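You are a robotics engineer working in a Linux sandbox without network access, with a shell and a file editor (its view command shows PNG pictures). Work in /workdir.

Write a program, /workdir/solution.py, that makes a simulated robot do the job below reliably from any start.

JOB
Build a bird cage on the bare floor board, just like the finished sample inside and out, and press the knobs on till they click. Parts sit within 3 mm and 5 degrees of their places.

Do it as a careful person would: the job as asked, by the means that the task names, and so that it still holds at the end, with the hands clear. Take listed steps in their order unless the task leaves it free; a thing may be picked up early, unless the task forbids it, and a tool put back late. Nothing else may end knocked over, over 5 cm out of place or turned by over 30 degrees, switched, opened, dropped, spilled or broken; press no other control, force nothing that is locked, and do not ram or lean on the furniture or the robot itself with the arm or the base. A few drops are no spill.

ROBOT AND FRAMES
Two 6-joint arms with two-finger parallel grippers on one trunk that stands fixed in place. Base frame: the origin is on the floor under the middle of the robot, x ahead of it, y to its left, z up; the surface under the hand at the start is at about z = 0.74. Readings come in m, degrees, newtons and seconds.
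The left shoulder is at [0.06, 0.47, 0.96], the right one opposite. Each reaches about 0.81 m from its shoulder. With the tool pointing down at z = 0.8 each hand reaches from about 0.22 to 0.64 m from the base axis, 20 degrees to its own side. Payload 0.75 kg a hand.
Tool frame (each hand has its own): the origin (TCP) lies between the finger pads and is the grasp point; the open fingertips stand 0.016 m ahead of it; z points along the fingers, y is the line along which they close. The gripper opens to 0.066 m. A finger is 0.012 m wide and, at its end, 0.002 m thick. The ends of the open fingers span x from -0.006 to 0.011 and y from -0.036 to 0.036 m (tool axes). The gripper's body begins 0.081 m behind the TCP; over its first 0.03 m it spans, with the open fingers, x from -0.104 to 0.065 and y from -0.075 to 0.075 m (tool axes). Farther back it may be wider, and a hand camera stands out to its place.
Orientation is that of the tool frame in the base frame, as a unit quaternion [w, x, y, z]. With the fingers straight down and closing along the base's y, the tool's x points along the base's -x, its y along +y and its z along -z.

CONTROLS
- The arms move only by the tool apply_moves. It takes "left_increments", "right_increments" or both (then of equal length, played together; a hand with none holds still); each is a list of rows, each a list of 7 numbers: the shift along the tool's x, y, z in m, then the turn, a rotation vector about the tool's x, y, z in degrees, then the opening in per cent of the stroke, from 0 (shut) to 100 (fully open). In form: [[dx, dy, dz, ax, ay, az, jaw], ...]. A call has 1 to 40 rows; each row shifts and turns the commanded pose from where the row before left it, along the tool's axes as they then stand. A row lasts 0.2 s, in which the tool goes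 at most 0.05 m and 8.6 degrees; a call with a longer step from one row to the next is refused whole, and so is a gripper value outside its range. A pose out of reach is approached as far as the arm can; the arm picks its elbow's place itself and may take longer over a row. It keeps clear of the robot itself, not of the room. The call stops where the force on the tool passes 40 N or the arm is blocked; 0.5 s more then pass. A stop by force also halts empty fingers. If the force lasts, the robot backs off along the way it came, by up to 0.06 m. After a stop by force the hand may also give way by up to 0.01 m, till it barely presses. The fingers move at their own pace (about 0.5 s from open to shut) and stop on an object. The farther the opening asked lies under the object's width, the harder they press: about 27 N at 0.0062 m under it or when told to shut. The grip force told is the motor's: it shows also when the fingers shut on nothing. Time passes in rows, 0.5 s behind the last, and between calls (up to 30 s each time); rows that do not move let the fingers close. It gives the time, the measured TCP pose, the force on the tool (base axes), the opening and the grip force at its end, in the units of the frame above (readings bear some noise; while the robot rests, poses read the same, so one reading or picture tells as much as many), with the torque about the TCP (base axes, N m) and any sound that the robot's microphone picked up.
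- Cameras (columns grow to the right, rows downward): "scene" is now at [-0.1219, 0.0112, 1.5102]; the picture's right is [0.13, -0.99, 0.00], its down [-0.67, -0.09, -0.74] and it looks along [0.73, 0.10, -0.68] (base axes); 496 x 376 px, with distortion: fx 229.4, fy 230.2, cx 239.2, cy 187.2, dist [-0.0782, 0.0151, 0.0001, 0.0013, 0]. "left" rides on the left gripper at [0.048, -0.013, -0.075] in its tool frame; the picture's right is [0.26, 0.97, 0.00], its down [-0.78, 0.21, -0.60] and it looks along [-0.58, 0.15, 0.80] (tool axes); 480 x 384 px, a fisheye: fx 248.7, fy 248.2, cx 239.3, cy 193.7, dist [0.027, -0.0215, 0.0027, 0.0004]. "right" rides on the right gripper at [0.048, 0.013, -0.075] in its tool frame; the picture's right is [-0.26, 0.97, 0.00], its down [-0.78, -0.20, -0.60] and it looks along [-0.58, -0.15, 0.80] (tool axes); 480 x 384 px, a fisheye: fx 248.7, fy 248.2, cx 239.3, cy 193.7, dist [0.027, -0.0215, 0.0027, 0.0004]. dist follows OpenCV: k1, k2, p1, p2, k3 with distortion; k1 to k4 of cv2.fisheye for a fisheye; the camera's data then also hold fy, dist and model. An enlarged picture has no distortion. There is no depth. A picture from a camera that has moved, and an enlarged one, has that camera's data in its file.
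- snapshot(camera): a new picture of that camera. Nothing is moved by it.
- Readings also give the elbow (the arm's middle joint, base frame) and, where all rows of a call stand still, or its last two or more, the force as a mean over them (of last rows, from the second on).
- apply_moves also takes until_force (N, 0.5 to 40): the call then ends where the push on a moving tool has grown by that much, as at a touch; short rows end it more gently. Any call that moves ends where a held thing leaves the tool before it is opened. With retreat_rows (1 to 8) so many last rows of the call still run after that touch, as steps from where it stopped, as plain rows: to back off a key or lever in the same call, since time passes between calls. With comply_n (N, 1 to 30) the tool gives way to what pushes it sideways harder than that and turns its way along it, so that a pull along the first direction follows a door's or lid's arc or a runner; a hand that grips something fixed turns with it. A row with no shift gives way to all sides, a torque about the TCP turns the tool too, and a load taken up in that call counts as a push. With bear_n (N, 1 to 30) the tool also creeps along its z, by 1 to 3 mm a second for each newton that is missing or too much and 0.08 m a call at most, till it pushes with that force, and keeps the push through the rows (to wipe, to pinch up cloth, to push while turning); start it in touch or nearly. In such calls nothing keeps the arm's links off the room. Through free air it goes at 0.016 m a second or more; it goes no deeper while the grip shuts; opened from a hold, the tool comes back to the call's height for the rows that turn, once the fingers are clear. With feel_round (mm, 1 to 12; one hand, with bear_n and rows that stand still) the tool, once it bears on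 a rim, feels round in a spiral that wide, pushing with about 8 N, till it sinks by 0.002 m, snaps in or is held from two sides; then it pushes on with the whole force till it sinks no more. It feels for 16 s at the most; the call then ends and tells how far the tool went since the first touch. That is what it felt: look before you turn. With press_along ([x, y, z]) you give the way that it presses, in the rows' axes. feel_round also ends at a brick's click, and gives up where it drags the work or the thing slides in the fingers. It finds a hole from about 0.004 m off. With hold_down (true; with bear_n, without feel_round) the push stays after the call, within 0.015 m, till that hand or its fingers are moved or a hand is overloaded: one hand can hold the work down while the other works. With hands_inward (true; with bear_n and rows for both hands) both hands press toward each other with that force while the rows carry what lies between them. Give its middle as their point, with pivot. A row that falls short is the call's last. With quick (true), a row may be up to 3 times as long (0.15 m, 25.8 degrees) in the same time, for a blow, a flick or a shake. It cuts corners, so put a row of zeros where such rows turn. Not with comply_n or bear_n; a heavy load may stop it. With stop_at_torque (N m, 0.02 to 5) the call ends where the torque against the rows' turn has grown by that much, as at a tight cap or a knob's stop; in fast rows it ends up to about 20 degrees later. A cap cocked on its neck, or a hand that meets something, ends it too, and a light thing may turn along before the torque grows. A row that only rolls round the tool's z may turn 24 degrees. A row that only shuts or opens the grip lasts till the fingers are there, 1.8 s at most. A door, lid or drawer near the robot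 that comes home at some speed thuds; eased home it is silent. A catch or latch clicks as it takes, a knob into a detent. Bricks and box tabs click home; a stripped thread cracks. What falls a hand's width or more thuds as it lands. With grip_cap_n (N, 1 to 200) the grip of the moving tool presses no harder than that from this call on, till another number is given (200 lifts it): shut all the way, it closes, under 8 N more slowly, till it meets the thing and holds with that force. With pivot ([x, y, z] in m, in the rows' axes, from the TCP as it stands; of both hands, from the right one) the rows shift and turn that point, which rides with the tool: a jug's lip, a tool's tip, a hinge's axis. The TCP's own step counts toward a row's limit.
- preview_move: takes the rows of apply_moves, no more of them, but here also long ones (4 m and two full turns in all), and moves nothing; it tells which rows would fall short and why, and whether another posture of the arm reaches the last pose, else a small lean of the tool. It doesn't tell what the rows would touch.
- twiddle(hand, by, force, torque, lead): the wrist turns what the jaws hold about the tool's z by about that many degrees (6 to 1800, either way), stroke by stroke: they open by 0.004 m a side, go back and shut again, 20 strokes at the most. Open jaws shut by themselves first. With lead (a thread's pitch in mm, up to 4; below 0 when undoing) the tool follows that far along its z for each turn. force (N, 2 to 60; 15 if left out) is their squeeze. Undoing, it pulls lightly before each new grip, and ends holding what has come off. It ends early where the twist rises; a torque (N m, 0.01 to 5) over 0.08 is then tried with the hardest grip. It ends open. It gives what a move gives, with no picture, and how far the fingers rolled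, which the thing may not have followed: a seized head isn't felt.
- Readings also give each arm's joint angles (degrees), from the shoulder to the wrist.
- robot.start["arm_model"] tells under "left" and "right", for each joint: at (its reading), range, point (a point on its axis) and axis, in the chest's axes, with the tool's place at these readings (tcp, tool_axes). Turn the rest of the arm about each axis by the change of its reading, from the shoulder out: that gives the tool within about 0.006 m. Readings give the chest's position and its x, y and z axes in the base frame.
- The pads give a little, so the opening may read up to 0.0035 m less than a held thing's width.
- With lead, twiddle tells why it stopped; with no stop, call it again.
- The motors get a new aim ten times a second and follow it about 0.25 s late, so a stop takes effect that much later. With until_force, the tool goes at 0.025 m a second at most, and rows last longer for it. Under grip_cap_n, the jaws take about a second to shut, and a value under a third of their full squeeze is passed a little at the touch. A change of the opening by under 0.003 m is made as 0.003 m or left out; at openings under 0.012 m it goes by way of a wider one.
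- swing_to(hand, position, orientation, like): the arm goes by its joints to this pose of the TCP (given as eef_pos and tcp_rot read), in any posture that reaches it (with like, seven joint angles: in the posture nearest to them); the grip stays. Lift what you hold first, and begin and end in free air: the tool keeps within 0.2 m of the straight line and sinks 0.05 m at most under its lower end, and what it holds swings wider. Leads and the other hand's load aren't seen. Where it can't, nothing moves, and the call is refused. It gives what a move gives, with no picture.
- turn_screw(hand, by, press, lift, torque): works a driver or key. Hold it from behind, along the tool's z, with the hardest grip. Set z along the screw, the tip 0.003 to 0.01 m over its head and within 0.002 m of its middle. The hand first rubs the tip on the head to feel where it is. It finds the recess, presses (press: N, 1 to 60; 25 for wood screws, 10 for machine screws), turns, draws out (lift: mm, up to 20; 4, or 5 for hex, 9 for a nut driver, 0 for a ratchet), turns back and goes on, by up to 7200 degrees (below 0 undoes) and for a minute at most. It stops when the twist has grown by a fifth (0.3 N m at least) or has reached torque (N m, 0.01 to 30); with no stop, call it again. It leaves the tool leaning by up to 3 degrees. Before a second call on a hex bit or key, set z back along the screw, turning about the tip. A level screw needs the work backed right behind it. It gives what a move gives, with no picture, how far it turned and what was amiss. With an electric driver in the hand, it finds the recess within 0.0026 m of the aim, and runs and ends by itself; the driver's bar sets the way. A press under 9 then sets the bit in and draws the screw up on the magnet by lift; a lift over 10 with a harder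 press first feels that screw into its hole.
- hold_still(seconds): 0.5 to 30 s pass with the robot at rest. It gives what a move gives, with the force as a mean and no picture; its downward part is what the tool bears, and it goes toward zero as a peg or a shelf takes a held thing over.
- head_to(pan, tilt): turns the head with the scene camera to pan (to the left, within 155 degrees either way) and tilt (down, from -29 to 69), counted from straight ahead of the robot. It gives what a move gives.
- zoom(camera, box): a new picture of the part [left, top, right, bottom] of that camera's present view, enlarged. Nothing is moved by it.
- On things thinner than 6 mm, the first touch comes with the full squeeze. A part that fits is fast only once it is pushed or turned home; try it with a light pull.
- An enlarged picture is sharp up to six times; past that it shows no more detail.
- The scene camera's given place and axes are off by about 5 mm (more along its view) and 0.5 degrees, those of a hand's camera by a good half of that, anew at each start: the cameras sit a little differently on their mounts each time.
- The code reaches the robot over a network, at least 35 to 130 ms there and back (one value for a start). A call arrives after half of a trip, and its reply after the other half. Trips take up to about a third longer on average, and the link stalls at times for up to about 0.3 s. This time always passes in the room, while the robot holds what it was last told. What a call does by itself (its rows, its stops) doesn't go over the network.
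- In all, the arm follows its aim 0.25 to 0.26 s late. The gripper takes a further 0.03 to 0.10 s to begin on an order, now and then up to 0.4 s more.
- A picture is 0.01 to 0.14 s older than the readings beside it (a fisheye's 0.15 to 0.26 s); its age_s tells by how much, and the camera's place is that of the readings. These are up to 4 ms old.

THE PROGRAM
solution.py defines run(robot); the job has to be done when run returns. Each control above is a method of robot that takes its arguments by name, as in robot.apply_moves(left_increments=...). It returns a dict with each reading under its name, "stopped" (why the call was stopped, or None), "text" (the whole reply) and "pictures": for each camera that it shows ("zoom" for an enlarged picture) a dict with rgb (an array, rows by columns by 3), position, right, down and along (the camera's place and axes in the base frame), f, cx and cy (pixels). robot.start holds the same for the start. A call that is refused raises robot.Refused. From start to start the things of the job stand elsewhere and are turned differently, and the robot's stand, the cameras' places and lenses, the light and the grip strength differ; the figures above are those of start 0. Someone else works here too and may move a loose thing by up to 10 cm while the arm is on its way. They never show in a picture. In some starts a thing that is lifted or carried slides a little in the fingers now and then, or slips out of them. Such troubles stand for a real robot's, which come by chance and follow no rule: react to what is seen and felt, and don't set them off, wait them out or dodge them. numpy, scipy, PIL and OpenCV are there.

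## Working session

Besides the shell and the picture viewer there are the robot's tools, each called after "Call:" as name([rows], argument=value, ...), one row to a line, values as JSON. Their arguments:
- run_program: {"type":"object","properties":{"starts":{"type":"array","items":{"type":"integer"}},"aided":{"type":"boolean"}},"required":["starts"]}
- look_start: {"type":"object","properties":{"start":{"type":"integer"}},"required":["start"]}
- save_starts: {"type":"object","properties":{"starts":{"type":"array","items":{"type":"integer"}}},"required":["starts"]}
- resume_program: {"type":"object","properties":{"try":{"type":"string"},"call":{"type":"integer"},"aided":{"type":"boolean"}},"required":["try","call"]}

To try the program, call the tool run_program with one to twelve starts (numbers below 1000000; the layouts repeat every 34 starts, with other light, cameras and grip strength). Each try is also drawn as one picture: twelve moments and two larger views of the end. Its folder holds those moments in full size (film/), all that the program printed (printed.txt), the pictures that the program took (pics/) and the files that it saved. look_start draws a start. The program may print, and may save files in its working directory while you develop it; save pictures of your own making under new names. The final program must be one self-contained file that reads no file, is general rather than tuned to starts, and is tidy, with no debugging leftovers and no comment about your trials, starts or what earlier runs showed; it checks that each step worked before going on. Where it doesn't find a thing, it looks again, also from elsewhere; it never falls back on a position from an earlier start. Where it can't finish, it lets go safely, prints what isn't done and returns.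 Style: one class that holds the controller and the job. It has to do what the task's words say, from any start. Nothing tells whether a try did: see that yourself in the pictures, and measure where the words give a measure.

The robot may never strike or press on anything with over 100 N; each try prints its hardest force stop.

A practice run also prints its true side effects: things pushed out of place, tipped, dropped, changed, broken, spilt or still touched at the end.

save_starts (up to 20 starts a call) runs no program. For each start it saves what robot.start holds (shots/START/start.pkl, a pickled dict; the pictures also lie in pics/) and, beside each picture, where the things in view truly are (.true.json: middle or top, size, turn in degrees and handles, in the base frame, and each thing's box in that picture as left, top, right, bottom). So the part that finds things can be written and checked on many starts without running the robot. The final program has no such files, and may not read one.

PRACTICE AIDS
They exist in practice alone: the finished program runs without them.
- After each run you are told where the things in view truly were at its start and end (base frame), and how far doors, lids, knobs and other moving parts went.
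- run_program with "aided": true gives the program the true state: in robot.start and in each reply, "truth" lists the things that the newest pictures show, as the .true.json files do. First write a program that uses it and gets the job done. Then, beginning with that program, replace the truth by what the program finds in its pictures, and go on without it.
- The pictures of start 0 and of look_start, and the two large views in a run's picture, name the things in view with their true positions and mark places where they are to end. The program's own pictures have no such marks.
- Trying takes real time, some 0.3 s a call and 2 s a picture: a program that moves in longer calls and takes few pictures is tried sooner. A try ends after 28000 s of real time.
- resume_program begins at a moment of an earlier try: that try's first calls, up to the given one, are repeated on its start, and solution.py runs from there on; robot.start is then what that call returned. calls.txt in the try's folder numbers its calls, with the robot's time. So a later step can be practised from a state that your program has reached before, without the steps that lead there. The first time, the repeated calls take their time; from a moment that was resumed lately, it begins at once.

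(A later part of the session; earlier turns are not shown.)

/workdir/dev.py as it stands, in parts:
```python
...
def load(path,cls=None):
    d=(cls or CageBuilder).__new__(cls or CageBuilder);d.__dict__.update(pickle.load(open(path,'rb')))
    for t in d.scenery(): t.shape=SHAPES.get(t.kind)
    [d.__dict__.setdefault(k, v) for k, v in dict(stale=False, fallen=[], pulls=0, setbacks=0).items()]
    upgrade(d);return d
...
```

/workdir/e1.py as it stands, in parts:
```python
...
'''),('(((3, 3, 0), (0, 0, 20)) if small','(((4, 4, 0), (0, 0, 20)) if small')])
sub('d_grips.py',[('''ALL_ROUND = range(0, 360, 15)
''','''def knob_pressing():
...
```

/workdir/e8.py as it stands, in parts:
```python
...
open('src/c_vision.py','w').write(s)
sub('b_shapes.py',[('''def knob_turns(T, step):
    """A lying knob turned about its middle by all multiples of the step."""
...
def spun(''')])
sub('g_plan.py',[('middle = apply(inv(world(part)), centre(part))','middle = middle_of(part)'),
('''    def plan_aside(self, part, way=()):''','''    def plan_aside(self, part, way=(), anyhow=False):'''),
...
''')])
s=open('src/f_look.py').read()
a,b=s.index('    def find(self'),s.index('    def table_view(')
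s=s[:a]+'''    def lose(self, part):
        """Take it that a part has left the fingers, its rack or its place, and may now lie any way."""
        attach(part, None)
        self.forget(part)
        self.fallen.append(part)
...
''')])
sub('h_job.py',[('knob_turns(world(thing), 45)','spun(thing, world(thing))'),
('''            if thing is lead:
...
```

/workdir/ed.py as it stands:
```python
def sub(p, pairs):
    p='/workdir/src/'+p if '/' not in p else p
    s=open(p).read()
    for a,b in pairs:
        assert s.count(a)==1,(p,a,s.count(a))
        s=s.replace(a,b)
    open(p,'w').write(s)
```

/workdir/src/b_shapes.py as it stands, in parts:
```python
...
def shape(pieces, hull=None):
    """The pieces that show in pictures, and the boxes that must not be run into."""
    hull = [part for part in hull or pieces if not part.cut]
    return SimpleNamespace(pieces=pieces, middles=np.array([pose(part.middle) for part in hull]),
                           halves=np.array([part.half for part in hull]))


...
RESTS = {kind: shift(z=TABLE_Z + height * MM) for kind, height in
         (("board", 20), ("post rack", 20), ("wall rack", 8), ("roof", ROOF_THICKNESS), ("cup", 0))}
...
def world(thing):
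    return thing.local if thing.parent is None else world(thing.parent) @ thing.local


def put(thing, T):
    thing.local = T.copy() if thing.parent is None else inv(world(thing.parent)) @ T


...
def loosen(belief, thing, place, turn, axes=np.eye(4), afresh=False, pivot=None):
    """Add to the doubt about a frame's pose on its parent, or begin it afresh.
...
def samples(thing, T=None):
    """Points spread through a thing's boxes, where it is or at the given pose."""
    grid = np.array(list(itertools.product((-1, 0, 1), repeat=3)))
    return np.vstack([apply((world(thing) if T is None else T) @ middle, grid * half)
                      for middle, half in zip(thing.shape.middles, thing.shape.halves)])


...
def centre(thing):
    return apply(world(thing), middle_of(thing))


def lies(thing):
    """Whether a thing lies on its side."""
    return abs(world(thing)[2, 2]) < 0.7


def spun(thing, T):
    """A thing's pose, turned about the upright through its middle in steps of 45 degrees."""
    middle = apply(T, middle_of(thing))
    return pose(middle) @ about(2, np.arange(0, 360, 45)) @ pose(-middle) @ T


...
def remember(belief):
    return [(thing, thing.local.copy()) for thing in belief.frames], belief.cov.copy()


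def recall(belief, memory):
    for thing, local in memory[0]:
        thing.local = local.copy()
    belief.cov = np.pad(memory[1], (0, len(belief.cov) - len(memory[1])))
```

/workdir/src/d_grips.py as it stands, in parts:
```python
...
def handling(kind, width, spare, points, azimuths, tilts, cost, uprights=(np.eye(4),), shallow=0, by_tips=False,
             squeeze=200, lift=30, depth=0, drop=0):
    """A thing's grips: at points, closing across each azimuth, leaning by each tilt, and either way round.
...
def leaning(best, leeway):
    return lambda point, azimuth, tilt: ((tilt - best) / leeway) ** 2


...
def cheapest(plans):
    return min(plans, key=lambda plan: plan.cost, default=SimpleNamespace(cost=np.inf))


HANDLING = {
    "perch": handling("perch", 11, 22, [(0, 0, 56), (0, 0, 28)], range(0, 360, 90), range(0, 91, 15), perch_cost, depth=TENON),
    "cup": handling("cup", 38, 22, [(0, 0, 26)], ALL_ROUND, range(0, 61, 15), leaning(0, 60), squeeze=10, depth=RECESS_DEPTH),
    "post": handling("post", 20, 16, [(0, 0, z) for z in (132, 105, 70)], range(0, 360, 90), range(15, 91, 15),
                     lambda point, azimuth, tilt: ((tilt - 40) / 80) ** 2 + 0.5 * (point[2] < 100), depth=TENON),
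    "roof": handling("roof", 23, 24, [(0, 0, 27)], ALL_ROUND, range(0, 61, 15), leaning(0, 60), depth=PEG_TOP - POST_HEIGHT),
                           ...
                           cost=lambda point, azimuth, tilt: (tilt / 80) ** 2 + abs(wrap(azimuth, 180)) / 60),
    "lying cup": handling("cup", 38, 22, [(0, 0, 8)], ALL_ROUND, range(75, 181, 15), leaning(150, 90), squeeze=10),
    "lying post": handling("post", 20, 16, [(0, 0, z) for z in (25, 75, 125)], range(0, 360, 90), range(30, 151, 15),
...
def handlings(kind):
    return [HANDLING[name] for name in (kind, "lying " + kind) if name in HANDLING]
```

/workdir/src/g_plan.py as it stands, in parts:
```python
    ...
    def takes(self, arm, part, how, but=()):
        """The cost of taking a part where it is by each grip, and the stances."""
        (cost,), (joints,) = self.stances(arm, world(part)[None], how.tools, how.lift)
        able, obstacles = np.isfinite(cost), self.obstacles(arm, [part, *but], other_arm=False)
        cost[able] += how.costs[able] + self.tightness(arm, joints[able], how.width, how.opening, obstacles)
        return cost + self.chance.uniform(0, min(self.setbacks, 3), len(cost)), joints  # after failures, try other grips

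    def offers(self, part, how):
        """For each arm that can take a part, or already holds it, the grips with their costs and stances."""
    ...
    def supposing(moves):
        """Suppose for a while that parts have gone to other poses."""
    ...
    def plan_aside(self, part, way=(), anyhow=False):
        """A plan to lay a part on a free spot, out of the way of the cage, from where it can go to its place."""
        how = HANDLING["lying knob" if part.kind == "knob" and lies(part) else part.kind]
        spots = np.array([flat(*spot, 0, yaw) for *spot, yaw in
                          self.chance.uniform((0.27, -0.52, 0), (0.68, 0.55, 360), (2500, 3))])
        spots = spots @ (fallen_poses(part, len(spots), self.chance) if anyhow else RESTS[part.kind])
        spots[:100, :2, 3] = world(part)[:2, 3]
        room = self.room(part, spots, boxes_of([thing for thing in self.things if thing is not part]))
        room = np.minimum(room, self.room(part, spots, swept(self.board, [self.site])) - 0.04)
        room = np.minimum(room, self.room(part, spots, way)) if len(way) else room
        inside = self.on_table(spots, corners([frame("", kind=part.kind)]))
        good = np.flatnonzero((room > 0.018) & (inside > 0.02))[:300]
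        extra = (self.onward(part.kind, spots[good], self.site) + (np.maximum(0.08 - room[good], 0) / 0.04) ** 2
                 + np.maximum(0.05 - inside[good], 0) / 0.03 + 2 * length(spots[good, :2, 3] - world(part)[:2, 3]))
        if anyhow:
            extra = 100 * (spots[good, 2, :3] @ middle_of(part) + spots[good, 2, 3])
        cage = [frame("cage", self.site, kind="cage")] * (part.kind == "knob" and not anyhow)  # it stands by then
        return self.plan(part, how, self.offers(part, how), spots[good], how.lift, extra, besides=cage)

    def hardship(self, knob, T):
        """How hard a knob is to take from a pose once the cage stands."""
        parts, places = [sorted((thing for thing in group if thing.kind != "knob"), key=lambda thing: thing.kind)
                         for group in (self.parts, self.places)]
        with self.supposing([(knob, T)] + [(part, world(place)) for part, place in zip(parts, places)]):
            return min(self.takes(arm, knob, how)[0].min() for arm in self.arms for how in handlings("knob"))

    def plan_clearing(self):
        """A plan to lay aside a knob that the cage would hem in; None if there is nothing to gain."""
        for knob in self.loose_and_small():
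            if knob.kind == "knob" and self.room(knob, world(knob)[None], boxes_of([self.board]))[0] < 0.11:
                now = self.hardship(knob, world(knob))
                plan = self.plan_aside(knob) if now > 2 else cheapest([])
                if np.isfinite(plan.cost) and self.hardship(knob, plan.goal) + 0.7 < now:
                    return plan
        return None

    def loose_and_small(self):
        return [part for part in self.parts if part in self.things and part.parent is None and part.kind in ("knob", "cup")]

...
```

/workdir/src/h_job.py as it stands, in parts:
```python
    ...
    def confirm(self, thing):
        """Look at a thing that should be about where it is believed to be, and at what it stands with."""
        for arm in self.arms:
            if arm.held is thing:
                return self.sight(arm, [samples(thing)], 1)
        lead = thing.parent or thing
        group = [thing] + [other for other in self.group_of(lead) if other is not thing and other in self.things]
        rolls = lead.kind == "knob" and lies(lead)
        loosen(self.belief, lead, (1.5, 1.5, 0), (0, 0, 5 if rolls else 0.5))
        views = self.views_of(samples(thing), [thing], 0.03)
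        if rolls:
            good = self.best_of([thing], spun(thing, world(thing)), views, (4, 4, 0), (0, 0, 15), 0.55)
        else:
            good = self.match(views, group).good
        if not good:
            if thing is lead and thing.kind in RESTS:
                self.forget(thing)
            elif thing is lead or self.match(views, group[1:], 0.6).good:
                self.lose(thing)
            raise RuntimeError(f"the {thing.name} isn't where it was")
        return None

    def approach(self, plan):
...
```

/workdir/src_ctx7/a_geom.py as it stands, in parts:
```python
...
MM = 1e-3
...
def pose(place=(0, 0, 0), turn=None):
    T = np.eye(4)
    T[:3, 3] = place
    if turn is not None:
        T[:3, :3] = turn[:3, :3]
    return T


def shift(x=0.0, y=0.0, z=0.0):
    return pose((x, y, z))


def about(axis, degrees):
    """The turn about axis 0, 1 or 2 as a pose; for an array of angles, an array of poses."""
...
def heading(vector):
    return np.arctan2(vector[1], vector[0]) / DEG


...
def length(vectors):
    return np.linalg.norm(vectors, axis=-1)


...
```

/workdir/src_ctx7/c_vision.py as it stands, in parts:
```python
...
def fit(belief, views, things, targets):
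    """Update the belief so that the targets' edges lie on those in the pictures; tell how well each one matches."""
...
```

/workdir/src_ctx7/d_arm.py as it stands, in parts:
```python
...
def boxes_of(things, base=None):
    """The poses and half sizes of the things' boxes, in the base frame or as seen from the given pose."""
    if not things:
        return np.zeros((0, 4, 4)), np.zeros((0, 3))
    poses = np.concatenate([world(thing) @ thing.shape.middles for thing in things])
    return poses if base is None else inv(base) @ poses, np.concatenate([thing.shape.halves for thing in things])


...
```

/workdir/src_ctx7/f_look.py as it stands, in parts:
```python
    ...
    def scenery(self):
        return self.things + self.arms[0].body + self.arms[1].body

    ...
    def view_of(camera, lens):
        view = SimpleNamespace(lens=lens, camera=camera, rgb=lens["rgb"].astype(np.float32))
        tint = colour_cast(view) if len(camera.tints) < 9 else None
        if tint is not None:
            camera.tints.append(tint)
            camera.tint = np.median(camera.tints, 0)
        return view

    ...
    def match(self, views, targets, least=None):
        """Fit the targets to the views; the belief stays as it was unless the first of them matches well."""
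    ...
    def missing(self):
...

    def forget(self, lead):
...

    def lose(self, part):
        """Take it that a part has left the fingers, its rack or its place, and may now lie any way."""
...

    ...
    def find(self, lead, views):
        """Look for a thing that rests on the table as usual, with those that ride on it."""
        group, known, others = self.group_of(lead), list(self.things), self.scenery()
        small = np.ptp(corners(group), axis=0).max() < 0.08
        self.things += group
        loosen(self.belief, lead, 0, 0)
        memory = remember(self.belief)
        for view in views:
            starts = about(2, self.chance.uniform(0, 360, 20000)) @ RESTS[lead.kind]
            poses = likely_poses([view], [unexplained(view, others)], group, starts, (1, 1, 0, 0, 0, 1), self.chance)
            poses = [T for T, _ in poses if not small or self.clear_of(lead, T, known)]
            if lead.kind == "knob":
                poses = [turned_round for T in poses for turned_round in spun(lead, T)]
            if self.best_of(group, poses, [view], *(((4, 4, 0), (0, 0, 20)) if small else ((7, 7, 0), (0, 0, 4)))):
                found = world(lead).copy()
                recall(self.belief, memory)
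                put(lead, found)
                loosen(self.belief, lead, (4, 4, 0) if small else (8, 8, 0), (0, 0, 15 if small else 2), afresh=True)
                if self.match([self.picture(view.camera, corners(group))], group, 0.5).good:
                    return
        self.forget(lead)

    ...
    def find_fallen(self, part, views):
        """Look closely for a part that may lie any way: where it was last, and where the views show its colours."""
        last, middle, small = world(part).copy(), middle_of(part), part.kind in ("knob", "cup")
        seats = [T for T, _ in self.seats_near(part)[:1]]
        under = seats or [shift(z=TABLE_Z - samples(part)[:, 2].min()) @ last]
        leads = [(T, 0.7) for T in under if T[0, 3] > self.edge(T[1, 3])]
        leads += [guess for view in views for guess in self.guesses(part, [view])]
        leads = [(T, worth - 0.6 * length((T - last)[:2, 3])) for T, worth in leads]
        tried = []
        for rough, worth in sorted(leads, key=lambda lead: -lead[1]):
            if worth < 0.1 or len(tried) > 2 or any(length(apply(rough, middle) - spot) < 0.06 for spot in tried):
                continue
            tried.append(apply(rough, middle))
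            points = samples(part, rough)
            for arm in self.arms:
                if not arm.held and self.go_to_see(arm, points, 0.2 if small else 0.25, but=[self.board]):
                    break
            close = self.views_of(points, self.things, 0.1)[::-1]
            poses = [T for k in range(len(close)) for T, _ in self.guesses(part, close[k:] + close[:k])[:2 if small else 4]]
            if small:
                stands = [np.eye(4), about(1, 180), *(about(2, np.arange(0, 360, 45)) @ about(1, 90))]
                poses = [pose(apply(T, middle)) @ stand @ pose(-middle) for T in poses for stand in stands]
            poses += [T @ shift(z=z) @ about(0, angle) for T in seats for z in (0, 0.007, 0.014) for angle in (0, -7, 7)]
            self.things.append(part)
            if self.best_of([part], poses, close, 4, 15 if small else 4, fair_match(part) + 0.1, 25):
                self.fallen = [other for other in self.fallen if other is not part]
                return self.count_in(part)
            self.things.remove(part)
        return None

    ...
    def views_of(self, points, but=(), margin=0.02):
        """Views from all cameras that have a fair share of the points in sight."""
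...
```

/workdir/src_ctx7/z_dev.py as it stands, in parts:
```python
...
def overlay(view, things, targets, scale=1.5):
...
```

```bash
cd /workdir && cat >> dev.py <<'E'
def pic_of(run,n):
    "lens of the picture taken by call n"
    calls=[l.split() for l in open(f'/workdir/runs/{run}/calls.txt')]
    k=sum(1 for c in calls if int(c[0])<=n and c[3] in('zoom','snapshot'))
    f=sorted(glob.glob(f'/workdir/runs/{run}/pics/*.png'))[2+k];l=json.load(open(f[:-3]+'json'));l['rgb']=cv2.imread(f)[...,::-1].copy()
    for key in('position','right','down','along'): l[key]=np.array(l[key])
    return l
def view_at(d,run,n):
    l=pic_of(run,n);cam=min([d.head]+[a.camera for a in d.arms],key=lambda c:length(world(c)[:3,3]-l['position']))
    return d.view_of(cam,l)
E
cat > t_x.py <<'E'
from dev import *
run='026_start109'
d=load(f'runs/{run}/fail816.pkl');k=[p for p in d.parts if p.name=='knob 4'][0];d.things.append(k)
views=[view_at(d,run,n) for n in(815,816)]
loosen(d.belief,k,0,0);mem=remember(d.belief);ims=[]
for T in spun(k,world(k)):
    put(k,T);loosen(d.belief,k,(4,4,0),(0,0,15),afresh=True);r=fit(d.belief,views,d.scenery(),[k]);print(round(r.match[k.name],2),r.count[k.name],centre(k)/MM,round(heading(world(k)[:,2])))
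    if not ims: ims=[overlay(v,d.scenery(),[k],1.3) for v in views]
    recall(d.belief,mem)
ims=[ims[1],cv2.imread(f'runs/{run}/v038.jpg')[...,::-1]];H=min(i.shape[0] for i in ims)
cv2.imwrite('m.png',np.hstack([cv2.resize(i,None,fx=H/i.shape[0],fy=H/i.shape[0]) for i in ims])[...,::-1])
E
python3 t_x.py | head -c 1500; sed -n 163,300p src/c_vision.py
```

```text
0.56 127 [434.51 587.17 750.5 ] -68
0.18 151 [441.33 585.34 750.5 ] -21
0.1 176 [440.88 587.54 750.5 ] 9
0.15 315 [436.95 592.71 750.5 ] 80
0.22 333 [432.96 590.99 750.5 ] 114
0.11 277 [436.82 585.95 750.5 ] 161
0.14 144 [429.45 589.78 750.5 ] -151
0.21 143 [436.37 587.28 750.5 ] -103
def edge_marks(view, things, targets, most=600):
    """The targets' edge points that ought to show in the picture, with the stuff on either side of each."""
    eye = world(view.camera)[:3, 3]
    found = []
    for number, thing in enumerate(targets):
        points, ways = outline(view, thing, 3.0)
        keep = np.flatnonzero(in_picture(view, points)) if len(points) else np.zeros(0, int)
        keep = keep[::1 + len(keep) // most]
        found.append((points[keep], ways[keep], np.full(len(keep), number)))
    points, ways, target = map(np.concatenate, zip(*found))
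    if not len(points):
        return None
    depth, across, uv = length(points - eye), unit(np.cross(points - eye, ways)), pixels(view, points)
    tangent = unit(pixels(view, points + 1e-5 * ways) - uv)
    normal = tangent[:, ::-1] * (1, -1)
    gain = np.sum((pixels(view, points + 1e-5 * across) - uv) * normal, 1) / 1e-5
    step = across / np.where(np.abs(gain) < 1, 1, gain)[:, None]
    beside = np.concatenate([points - 1.5 * step, points + 1.5 * step, points - 1e-5 * across, points + 1e-5 * across])
    hits = cast(things, eye, unit(beside - eye))
    left, right, inner, outer = [SimpleNamespace(**{key: value[k * len(points):(k + 1) * len(points)]
                                                    for key, value in vars(hits).items()}) for k in range(4)]
    seen = (np.abs(inner.depth - depth) < 0.0015) | (np.abs(outer.depth - depth) < 0.0015)
    seen &= np.minimum(inner.depth, outer.depth) > depth - 0.0015
    same, contrast = left.stuff == right.stuff, np.log(right.tone / left.tone)
    seen &= ~same | (np.sum(left.normal * right.normal, 1) < 0.8) | (np.abs(contrast) > 0.2) \
        | (np.abs(left.depth - right.depth) > 0.02)
    seen &= np.minimum(left.stuff, right.stuff) < DARK
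    for side in (left, right):
        seen &= (side.stuff != ROUGH) | (side.depth > depth + 0.01)
    if not seen.any():
        return None
    sides = np.stack([left.stuff, right.stuff])[:, seen] % ROUGH
    sides[(sides == TEAL) & (sides[::-1] == BROWN)] = ANY  # the glossy cup mirrors the board
    return SimpleNamespace(view=view, points=points[seen], push=(across * gain[:, None])[seen], uv=uv[seen],
                           tangent=tangent[seen], normal=normal[seen], target=target[seen], contrast=contrast[seen],
                           sides=sides)


def find_edges(marks, reach):
    """Score each pixel within reach across each mark as the edge that the mark stands for."""
    view, rows = marks.view, np.arange(len(marks.uv))
    offsets = np.arange(-reach - 3, reach + 4)
    line = marks.uv[:, None] + offsets[:, None] * marks.normal[:, None]
    profile = sum(cv2.remap(view.rgb, (line + k * marks.tangent[:, None]).astype(np.float32), None, cv2.INTER_LINEAR,
                            borderMode=cv2.BORDER_REPLICATE) for k in (-1.3, 0, 1.3)) / 3
    change = (profile[:, 2:] - profile[:, :-2]) / (profile[:, 2:] + profile[:, :-2] + 50).mean(2, keepdims=True)
    light = change.mean(2)
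    strength = np.sqrt(light ** 2 + 3 * change.var(2))
    before, peak, after = strength[:, 1:-3], strength[:, 2:-2], strength[:, 3:-1]
    score = np.clip((peak - 0.012) / (peak + 0.03), 0, 1) * (peak >= before) * (peak > after)
    like, same = likeness(profile, view.camera.tint), (marks.sides[0] == marks.sides[1])[:, None]
    for own, rival, window in ((*marks.sides, slice(1, -5)), (*marks.sides[::-1], slice(5, -1))):
        unlike = 1 - np.where(rival == DARK, 0.5, 0.8)[:, None] * like[rows, :, rival] * ~same
        score *= np.where((own == ANY)[:, None], unlike, like[rows, :, own])[:, window]
    wrong_way = (light[:, 2:-2] * marks.contrast[:, None] < 0) & (np.abs(marks.contrast[:, None]) > 0.25)
    marks.score = score * np.where(same, np.where(wrong_way, 0.15, 0.6), 1.0)
    marks.place = offsets[3:-3] + 0.5 * (after - before) / np.maximum(2 * peak - after - before, 1e-6) * (score > 0)


def sensitivity(belief, marks, targets):
    """Pixels that each mark moves across its edge for each of the belief's entries."""
    rates = np.hstack([marks.push, np.cross(marks.points, marks.push)])
    out, camera = np.zeros((len(rates), len(belief.cov))), leverage(belief, marks.view.camera)
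    for number, thing in enumerate(targets):
        out[marks.target == number] = rates[marks.target == number] @ (leverage(belief, thing) - camera)
    return out


def best_guess(J, score, chance):
    """The step, within the deviations, that lays most marks on edges: a narrowing random search."""
    reach = score.shape[1] // 2
    pick = chance.permutation(len(J))[:350]
    J, score = J[pick], score[pick]
    size, axes = np.linalg.svd(J / np.sqrt(len(J)), full_matrices=False)[1:]
    axes, size = axes[size > 0.5][:9].T, size[size > 0.5][:9]
    if not len(size):
        return np.zeros(J.shape[1])
    moves, rows = (J @ axes).astype(np.float32), np.arange(len(J)) * (2 * reach + 3)
    tries, blur = 1.3 * chance.standard_normal((2500, len(size))), max(size.max() / 4, 1.0)
    tries[0] = 0
    while True:
        width = int(2 * blur)
        kernel = -0.5 * (np.arange(-width, width + 1)[None] / blur) ** 2
        field = np.exp(ndimage.grey_dilation(np.log(score + 1e-4), structure=kernel, mode="constant", cval=-9))
        field = np.pad(field, ((0, 0), (1, 1))).ravel()
        at = np.clip(np.rint(tries.astype(np.float32) @ moves.T).astype(int) + reach + 1, 0, 2 * reach + 2)
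        best = tries[np.argsort(0.002 * np.sum(tries ** 2, 1) - field[rows + at].mean(1))[:25]]
        if blur <= 0.8:
            return axes @ best[0]
        jitter = chance.standard_normal((1000, len(size))) * np.minimum(blur / size, 0.7)
        tries = np.vstack([best, np.tile(best, (40, 1)) + jitter * chance.uniform(0.2, 1, (1000, 1))])
        blur = max(blur * 0.65, 0.8)


def shares(marks, targets):
    """Weights that keep one target in one picture from counting for more than some dozens of marks."""
    group = np.concatenate([k * len(targets) + m.target for k, m in enumerate(marks)])
    return np.minimum(1, 40 / np.bincount(group)[group])


def fit(belief, views, things, targets):
    """Update the belief so that the targets' edges lie on those in the pictures; tell how well each one matches."""
    values, axes = np.linalg.eigh(belief.cov)
    root = (axes * np.sqrt(np.abs(values)))[:, values > 1e-13]
    starts = remember(belief)[0]
    past, information = np.zeros(root.shape[1]), np.eye(root.shape[1])
    for stage, blurs in (("search", (1.5, 1.0)), ("wide", (2.5, 1.8, 1.2, 1.0)), ("close", (1.0, 0.8, 0.7, 0.7))):
        marks = [m for m in (edge_marks(view, things, targets) for view in views) if m]
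        if not marks:
            break
        J = np.vstack([sensitivity(belief, m, targets) for m in marks]) @ root
        reach = {"wide": 7, "close": 4}.get(stage) or int(np.clip(3 * np.percentile(length(J), 85), 5, 90))
        for m in marks:
            find_edges(m, reach)
        score, place = np.vstack([m.score for m in marks]), np.vstack([m.place for m in marks])
        step = best_guess(J, score, np.random.default_rng(0)) if stage == "search" else np.zeros(len(past))
        share, rows = shares(marks, targets), np.arange(len(J))
        for blur in blurs:
            nearness = score * np.exp(-0.5 * ((place - (J @ step)[:, None]) / blur) ** 2)
            chosen = nearness.argmax(1)
            weight = nearness[rows, chosen] * share / blur ** 2
            information = J.T @ (J * weight[:, None]) + np.eye(len(past))
            step = np.linalg.solve(information, J.T @ (weight * place[rows, chosen]) - past)
        past = past + step
        for (thing, start), twist in zip(starts, (root @ past).reshape(-1, 6)):
            thing.local = start @ pose(twist[:3], rot(twist[3:]))
    belief.cov = root @ np.linalg.solve(information, root.T)
    hits, target = np.zeros(0), np.zeros(0, int)
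    if marks:
        hits = np.any((score > 0.1) & (np.abs(place - (J @ step)[:, None]) < 1.2), 1)
        target = np.concatenate([m.target for m in marks])
    return SimpleNamespace(match={t.name: hits[target == k].sum() / (np.sum(target == k) + 3) for k, t in enumerate(targets)},
                           count={t.name: np.sum(target == k) for k, t in enumerate(targets)},
                           overall=hits.sum() / (len(hits) + 10), strain=float(length(past)))


def fair_match(thing):
    """The share of a thing's edges that has to be found; the glossy cup and a knob in the fingers show few."""
```

View /workdir/m.png

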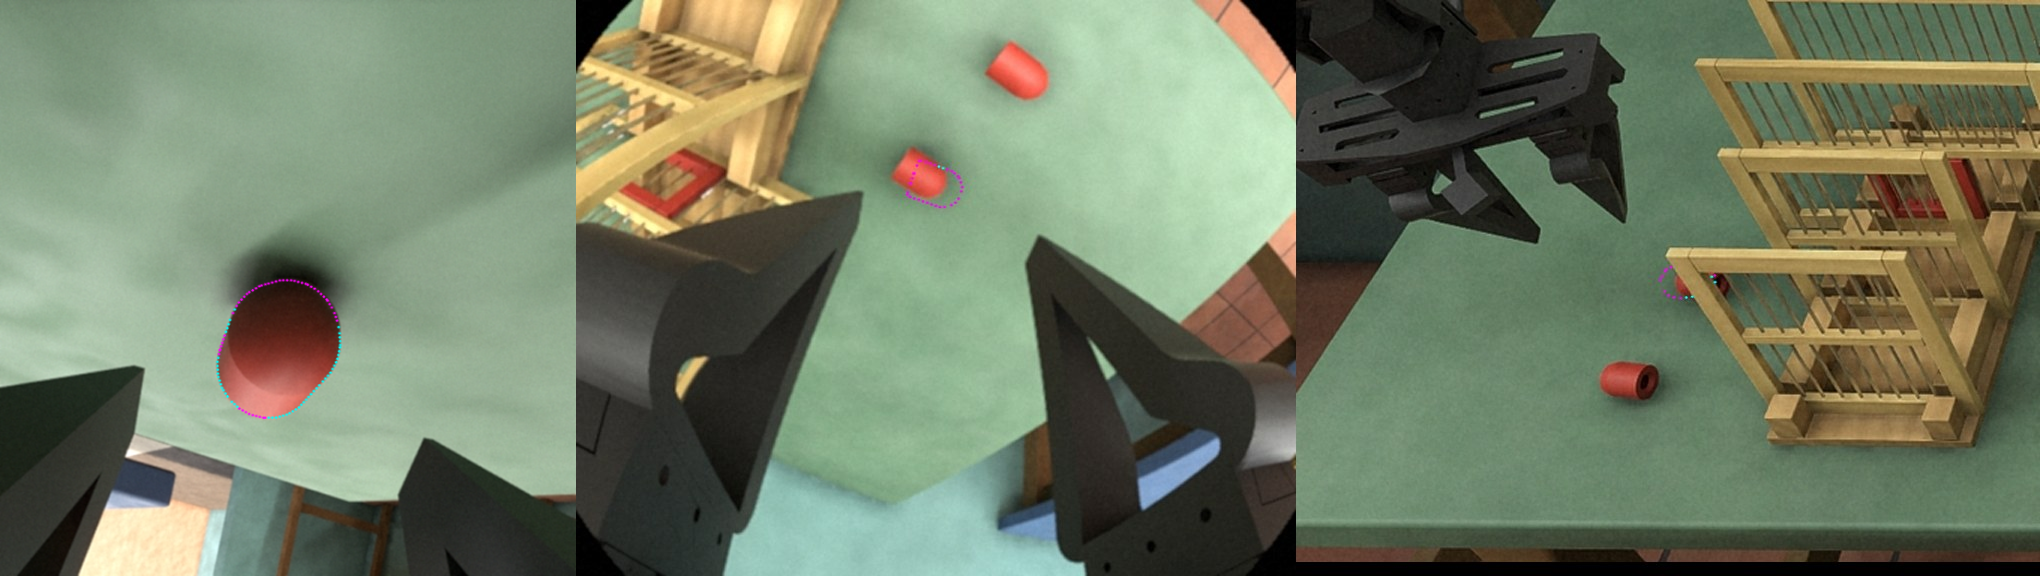

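```bash
cd /workdir && cat > e9.py <<'E'
from ed import sub
sub('d_grips.py',[
('''    "lying cup": handling(''','''    "upturned knob": handling("knob", 21, 20, [(0, 0, 13)], range(0, 360, 90), range(120, 181, 15), leaning(150, 80), shallow=5),
    "lying cup": handling('''),
('''(kind, "lying " + kind) if name''','''(kind, "lying " + kind, "upturned " + kind) if name'''),
])
sub('g_plan.py',[
('''        how = HANDLING["lying knob" if part.kind == "knob" and lies(part) else part.kind]
        spots''','''        spots'''),
('''boxes_of([thing for thing in self.things if thing is not part]))
        room = np.minimum(room, self.room(part, spots, swept''','''boxes_of([thing for thing in self.things + self.missing() if thing is not part]))
        room = np.minimum(room, self.room(part, spots, swept'''),
('''        return self.plan(part, how, self.offers(part, how), spots[good], how.lift, extra, besides=cage)
''','''        return cheapest(self.plan(part, how, self.offers(part, how), spots[good], how.lift, extra, besides=cage)
                        for how in handlings(part.kind))
'''),
('''    def hardship(self, knob, T):
        """How hard a knob is to take from a pose once the cage stands."""
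        parts, places = [sorted((thing for thing in group if thing.kind != "knob"), key=lambda thing: thing.kind)
                         for group in (self.parts, self.places)]
        with self.supposing([(knob, T)] + [(part, world(place)) for part, place in zip(parts, places)]):
            return min(self.takes(arm, knob, how)[0].min() for arm in self.arms for how in handlings("knob"))
''','''    def hardship(self, knob, moves):
        """How hard a knob is to take after parts have gone to other poses."""
        with self.supposing(moves):
            return min(self.takes(arm, knob, how)[0].min() for arm in self.arms for how in handlings("knob"))
'''),
('''        for knob in self.loose_and_small():
            if knob.kind == "knob" and self.room(knob, world(knob)[None], boxes_of([self.board]))[0] < 0.11:
                now = self.hardship(knob, world(knob))
                plan = self.plan_aside(knob) if now > 2 else cheapest([])
                if np.isfinite(plan.cost) and self.hardship(knob, plan.goal) + 0.7 < now:
                    return plan
''','''        parts, places = [sorted((thing for thing in group if thing.kind != "knob"), key=lambda thing: thing.kind)
                         for group in (self.parts, self.places)]
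        built = [(part, world(place)) for part, place in zip(parts, places)]
        for knob in self.loose_and_small():
            later = self.hardship(knob, built) if knob.kind == "knob" else 0
            if later > 2 and later > self.hardship(knob, []) + 0.3:
                plan = self.plan_aside(knob)
                if np.isfinite(plan.cost) and self.hardship(knob, built + [(knob, plan.goal)]) + 0.7 < later:
                    return plan
''')])
sub('f_look.py',[
('''            if lead.kind == "knob":
                poses = [turned_round for T in poses for turned_round in spun(lead, T)]
''','''            poses = [turned_round for T in poses for turned_round in spun(lead, T, 45 if lead.kind == "knob" else 180)]
'''),
('''            if small:
                stands''','''            if small and poses:
                close = self.views_of(samples(part, poses[0]), self.things, 0.04)
                stands'''),
('''            poses += [T @ shift(z=z) @ about(0, angle) for T in seats for z in (0, 0.007, 0.014) for angle in (0, -7, 7)]
''','''            poses += [T @ askew for T in seats for askew in ill_seated(part)]
'''),
])
sub('b_shapes.py',[
('''def spun(thing, T):
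    """A thing's pose, turned about the upright through its middle in steps of 45 degrees."""''','''def spun(thing, T, step):
    """A thing's pose, turned about the upright through its middle in steps of so many degrees."""'''),
('''np.arange(0, 360, 45)) @ pose(-middle) @ T
''','''np.arange(0, 360, step)) @ pose(-middle) @ T


def ill_seated(part):
    """Ways in which a part may sit in or on its seat: too high, askew, and a wall also to one side or leaning over."""
    poses = [shift(z=z) @ about(0, angle) for z in (0, 0.007, 0.014) for angle in (0, -7, 7)]
    if "wall" in part.kind:
        poses += [shift(x, 0, z) @ about(0, angle) for x in np.arange(-0.075, 0.076, 0.015)
                  for z, angle in ((0, 0), (0.022, -28), (0.022, 28))]
    return poses
''')])
sub('h_job.py',[
('''spun(thing, world(thing)), views, (4, 4, 0), (0, 0, 15), 0.55)''','''spun(thing, world(thing), 45), views, (4, 4, 0), (0, 0, 15), 0.45)'''),
('''        if not good:
            if thing is lead and thing.kind in RESTS:
                self.forget(thing)
            elif thing is lead or self.match(views, group[1:], 0.6).good:
                self.lose(thing)
            raise RuntimeError(f"the {thing.name} isn't where it was")
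        return None
''','''        if not good and thing in self.loose_and_small():
            self.forget(thing)
            self.find(thing, views[::-1])
            good = thing in self.things
        elif not good and thing is lead and thing.kind in RESTS:
            self.forget(thing)
        elif not good and (thing is lead or self.match(views, group[1:], 0.6).good):
            self.lose(thing)
        if not good:
            raise RuntimeError(f"the {thing.name} isn't where it was")
        return None
''')])
E
python3 e9.py; grep -n "def middle_of" -A4 src/*.py; cat > t_x.py <<'E'
from dev import *
d=load('runs/026_start107/fail762.pkl') if glob.glob('runs/026_start107/fail762.pkl') else None
k=[p for p in d.parts if p.name=='knob 3'][0];d.things.append(k)
for i in range(4):
    put(k,world(k)@about(2,22));t=time.time();p=d.plan_aside(k);print(round(p.cost,1),p.goal[:3,3] if np.isfinite(p.cost) else '',time.time()-t)
f=sorted(glob.glob('runs/026_start107/ck1*.pkl'))[0];d=load(f);p=d.plan_clearing();print(f,p and (p.part.name,p.cost,p.goal[:3,3]))
d=load('runs/026_start104/fail665.pkl');w=[p for p in d.parts if 'short wall 2' in p.name][0]
d=load('runs/026_start104/'+sorted(f.split('/')[-1] for f in glob.glob('runs/026_start104/ck66*'))[-1]);print(len(ill_seated(w)))
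E
python3 t_x.py | head -c 1500
```

```text
src/b_shapes.py:213:def middle_of(thing):
src/b_shapes.py-214-    """The middle of a thing in its own frame."""
src/b_shapes.py-215-    points = samples(thing, np.eye(4))
src/b_shapes.py-216-    return (points.min(0) + points.max(0)) / 2
src/b_shapes.py-217-
inf  0.5337812900543213
inf  0.4949207305908203
inf  0.47722697257995605
inf  0.47165751457214355
runs/026_start107/ck102.pkl None
42
```

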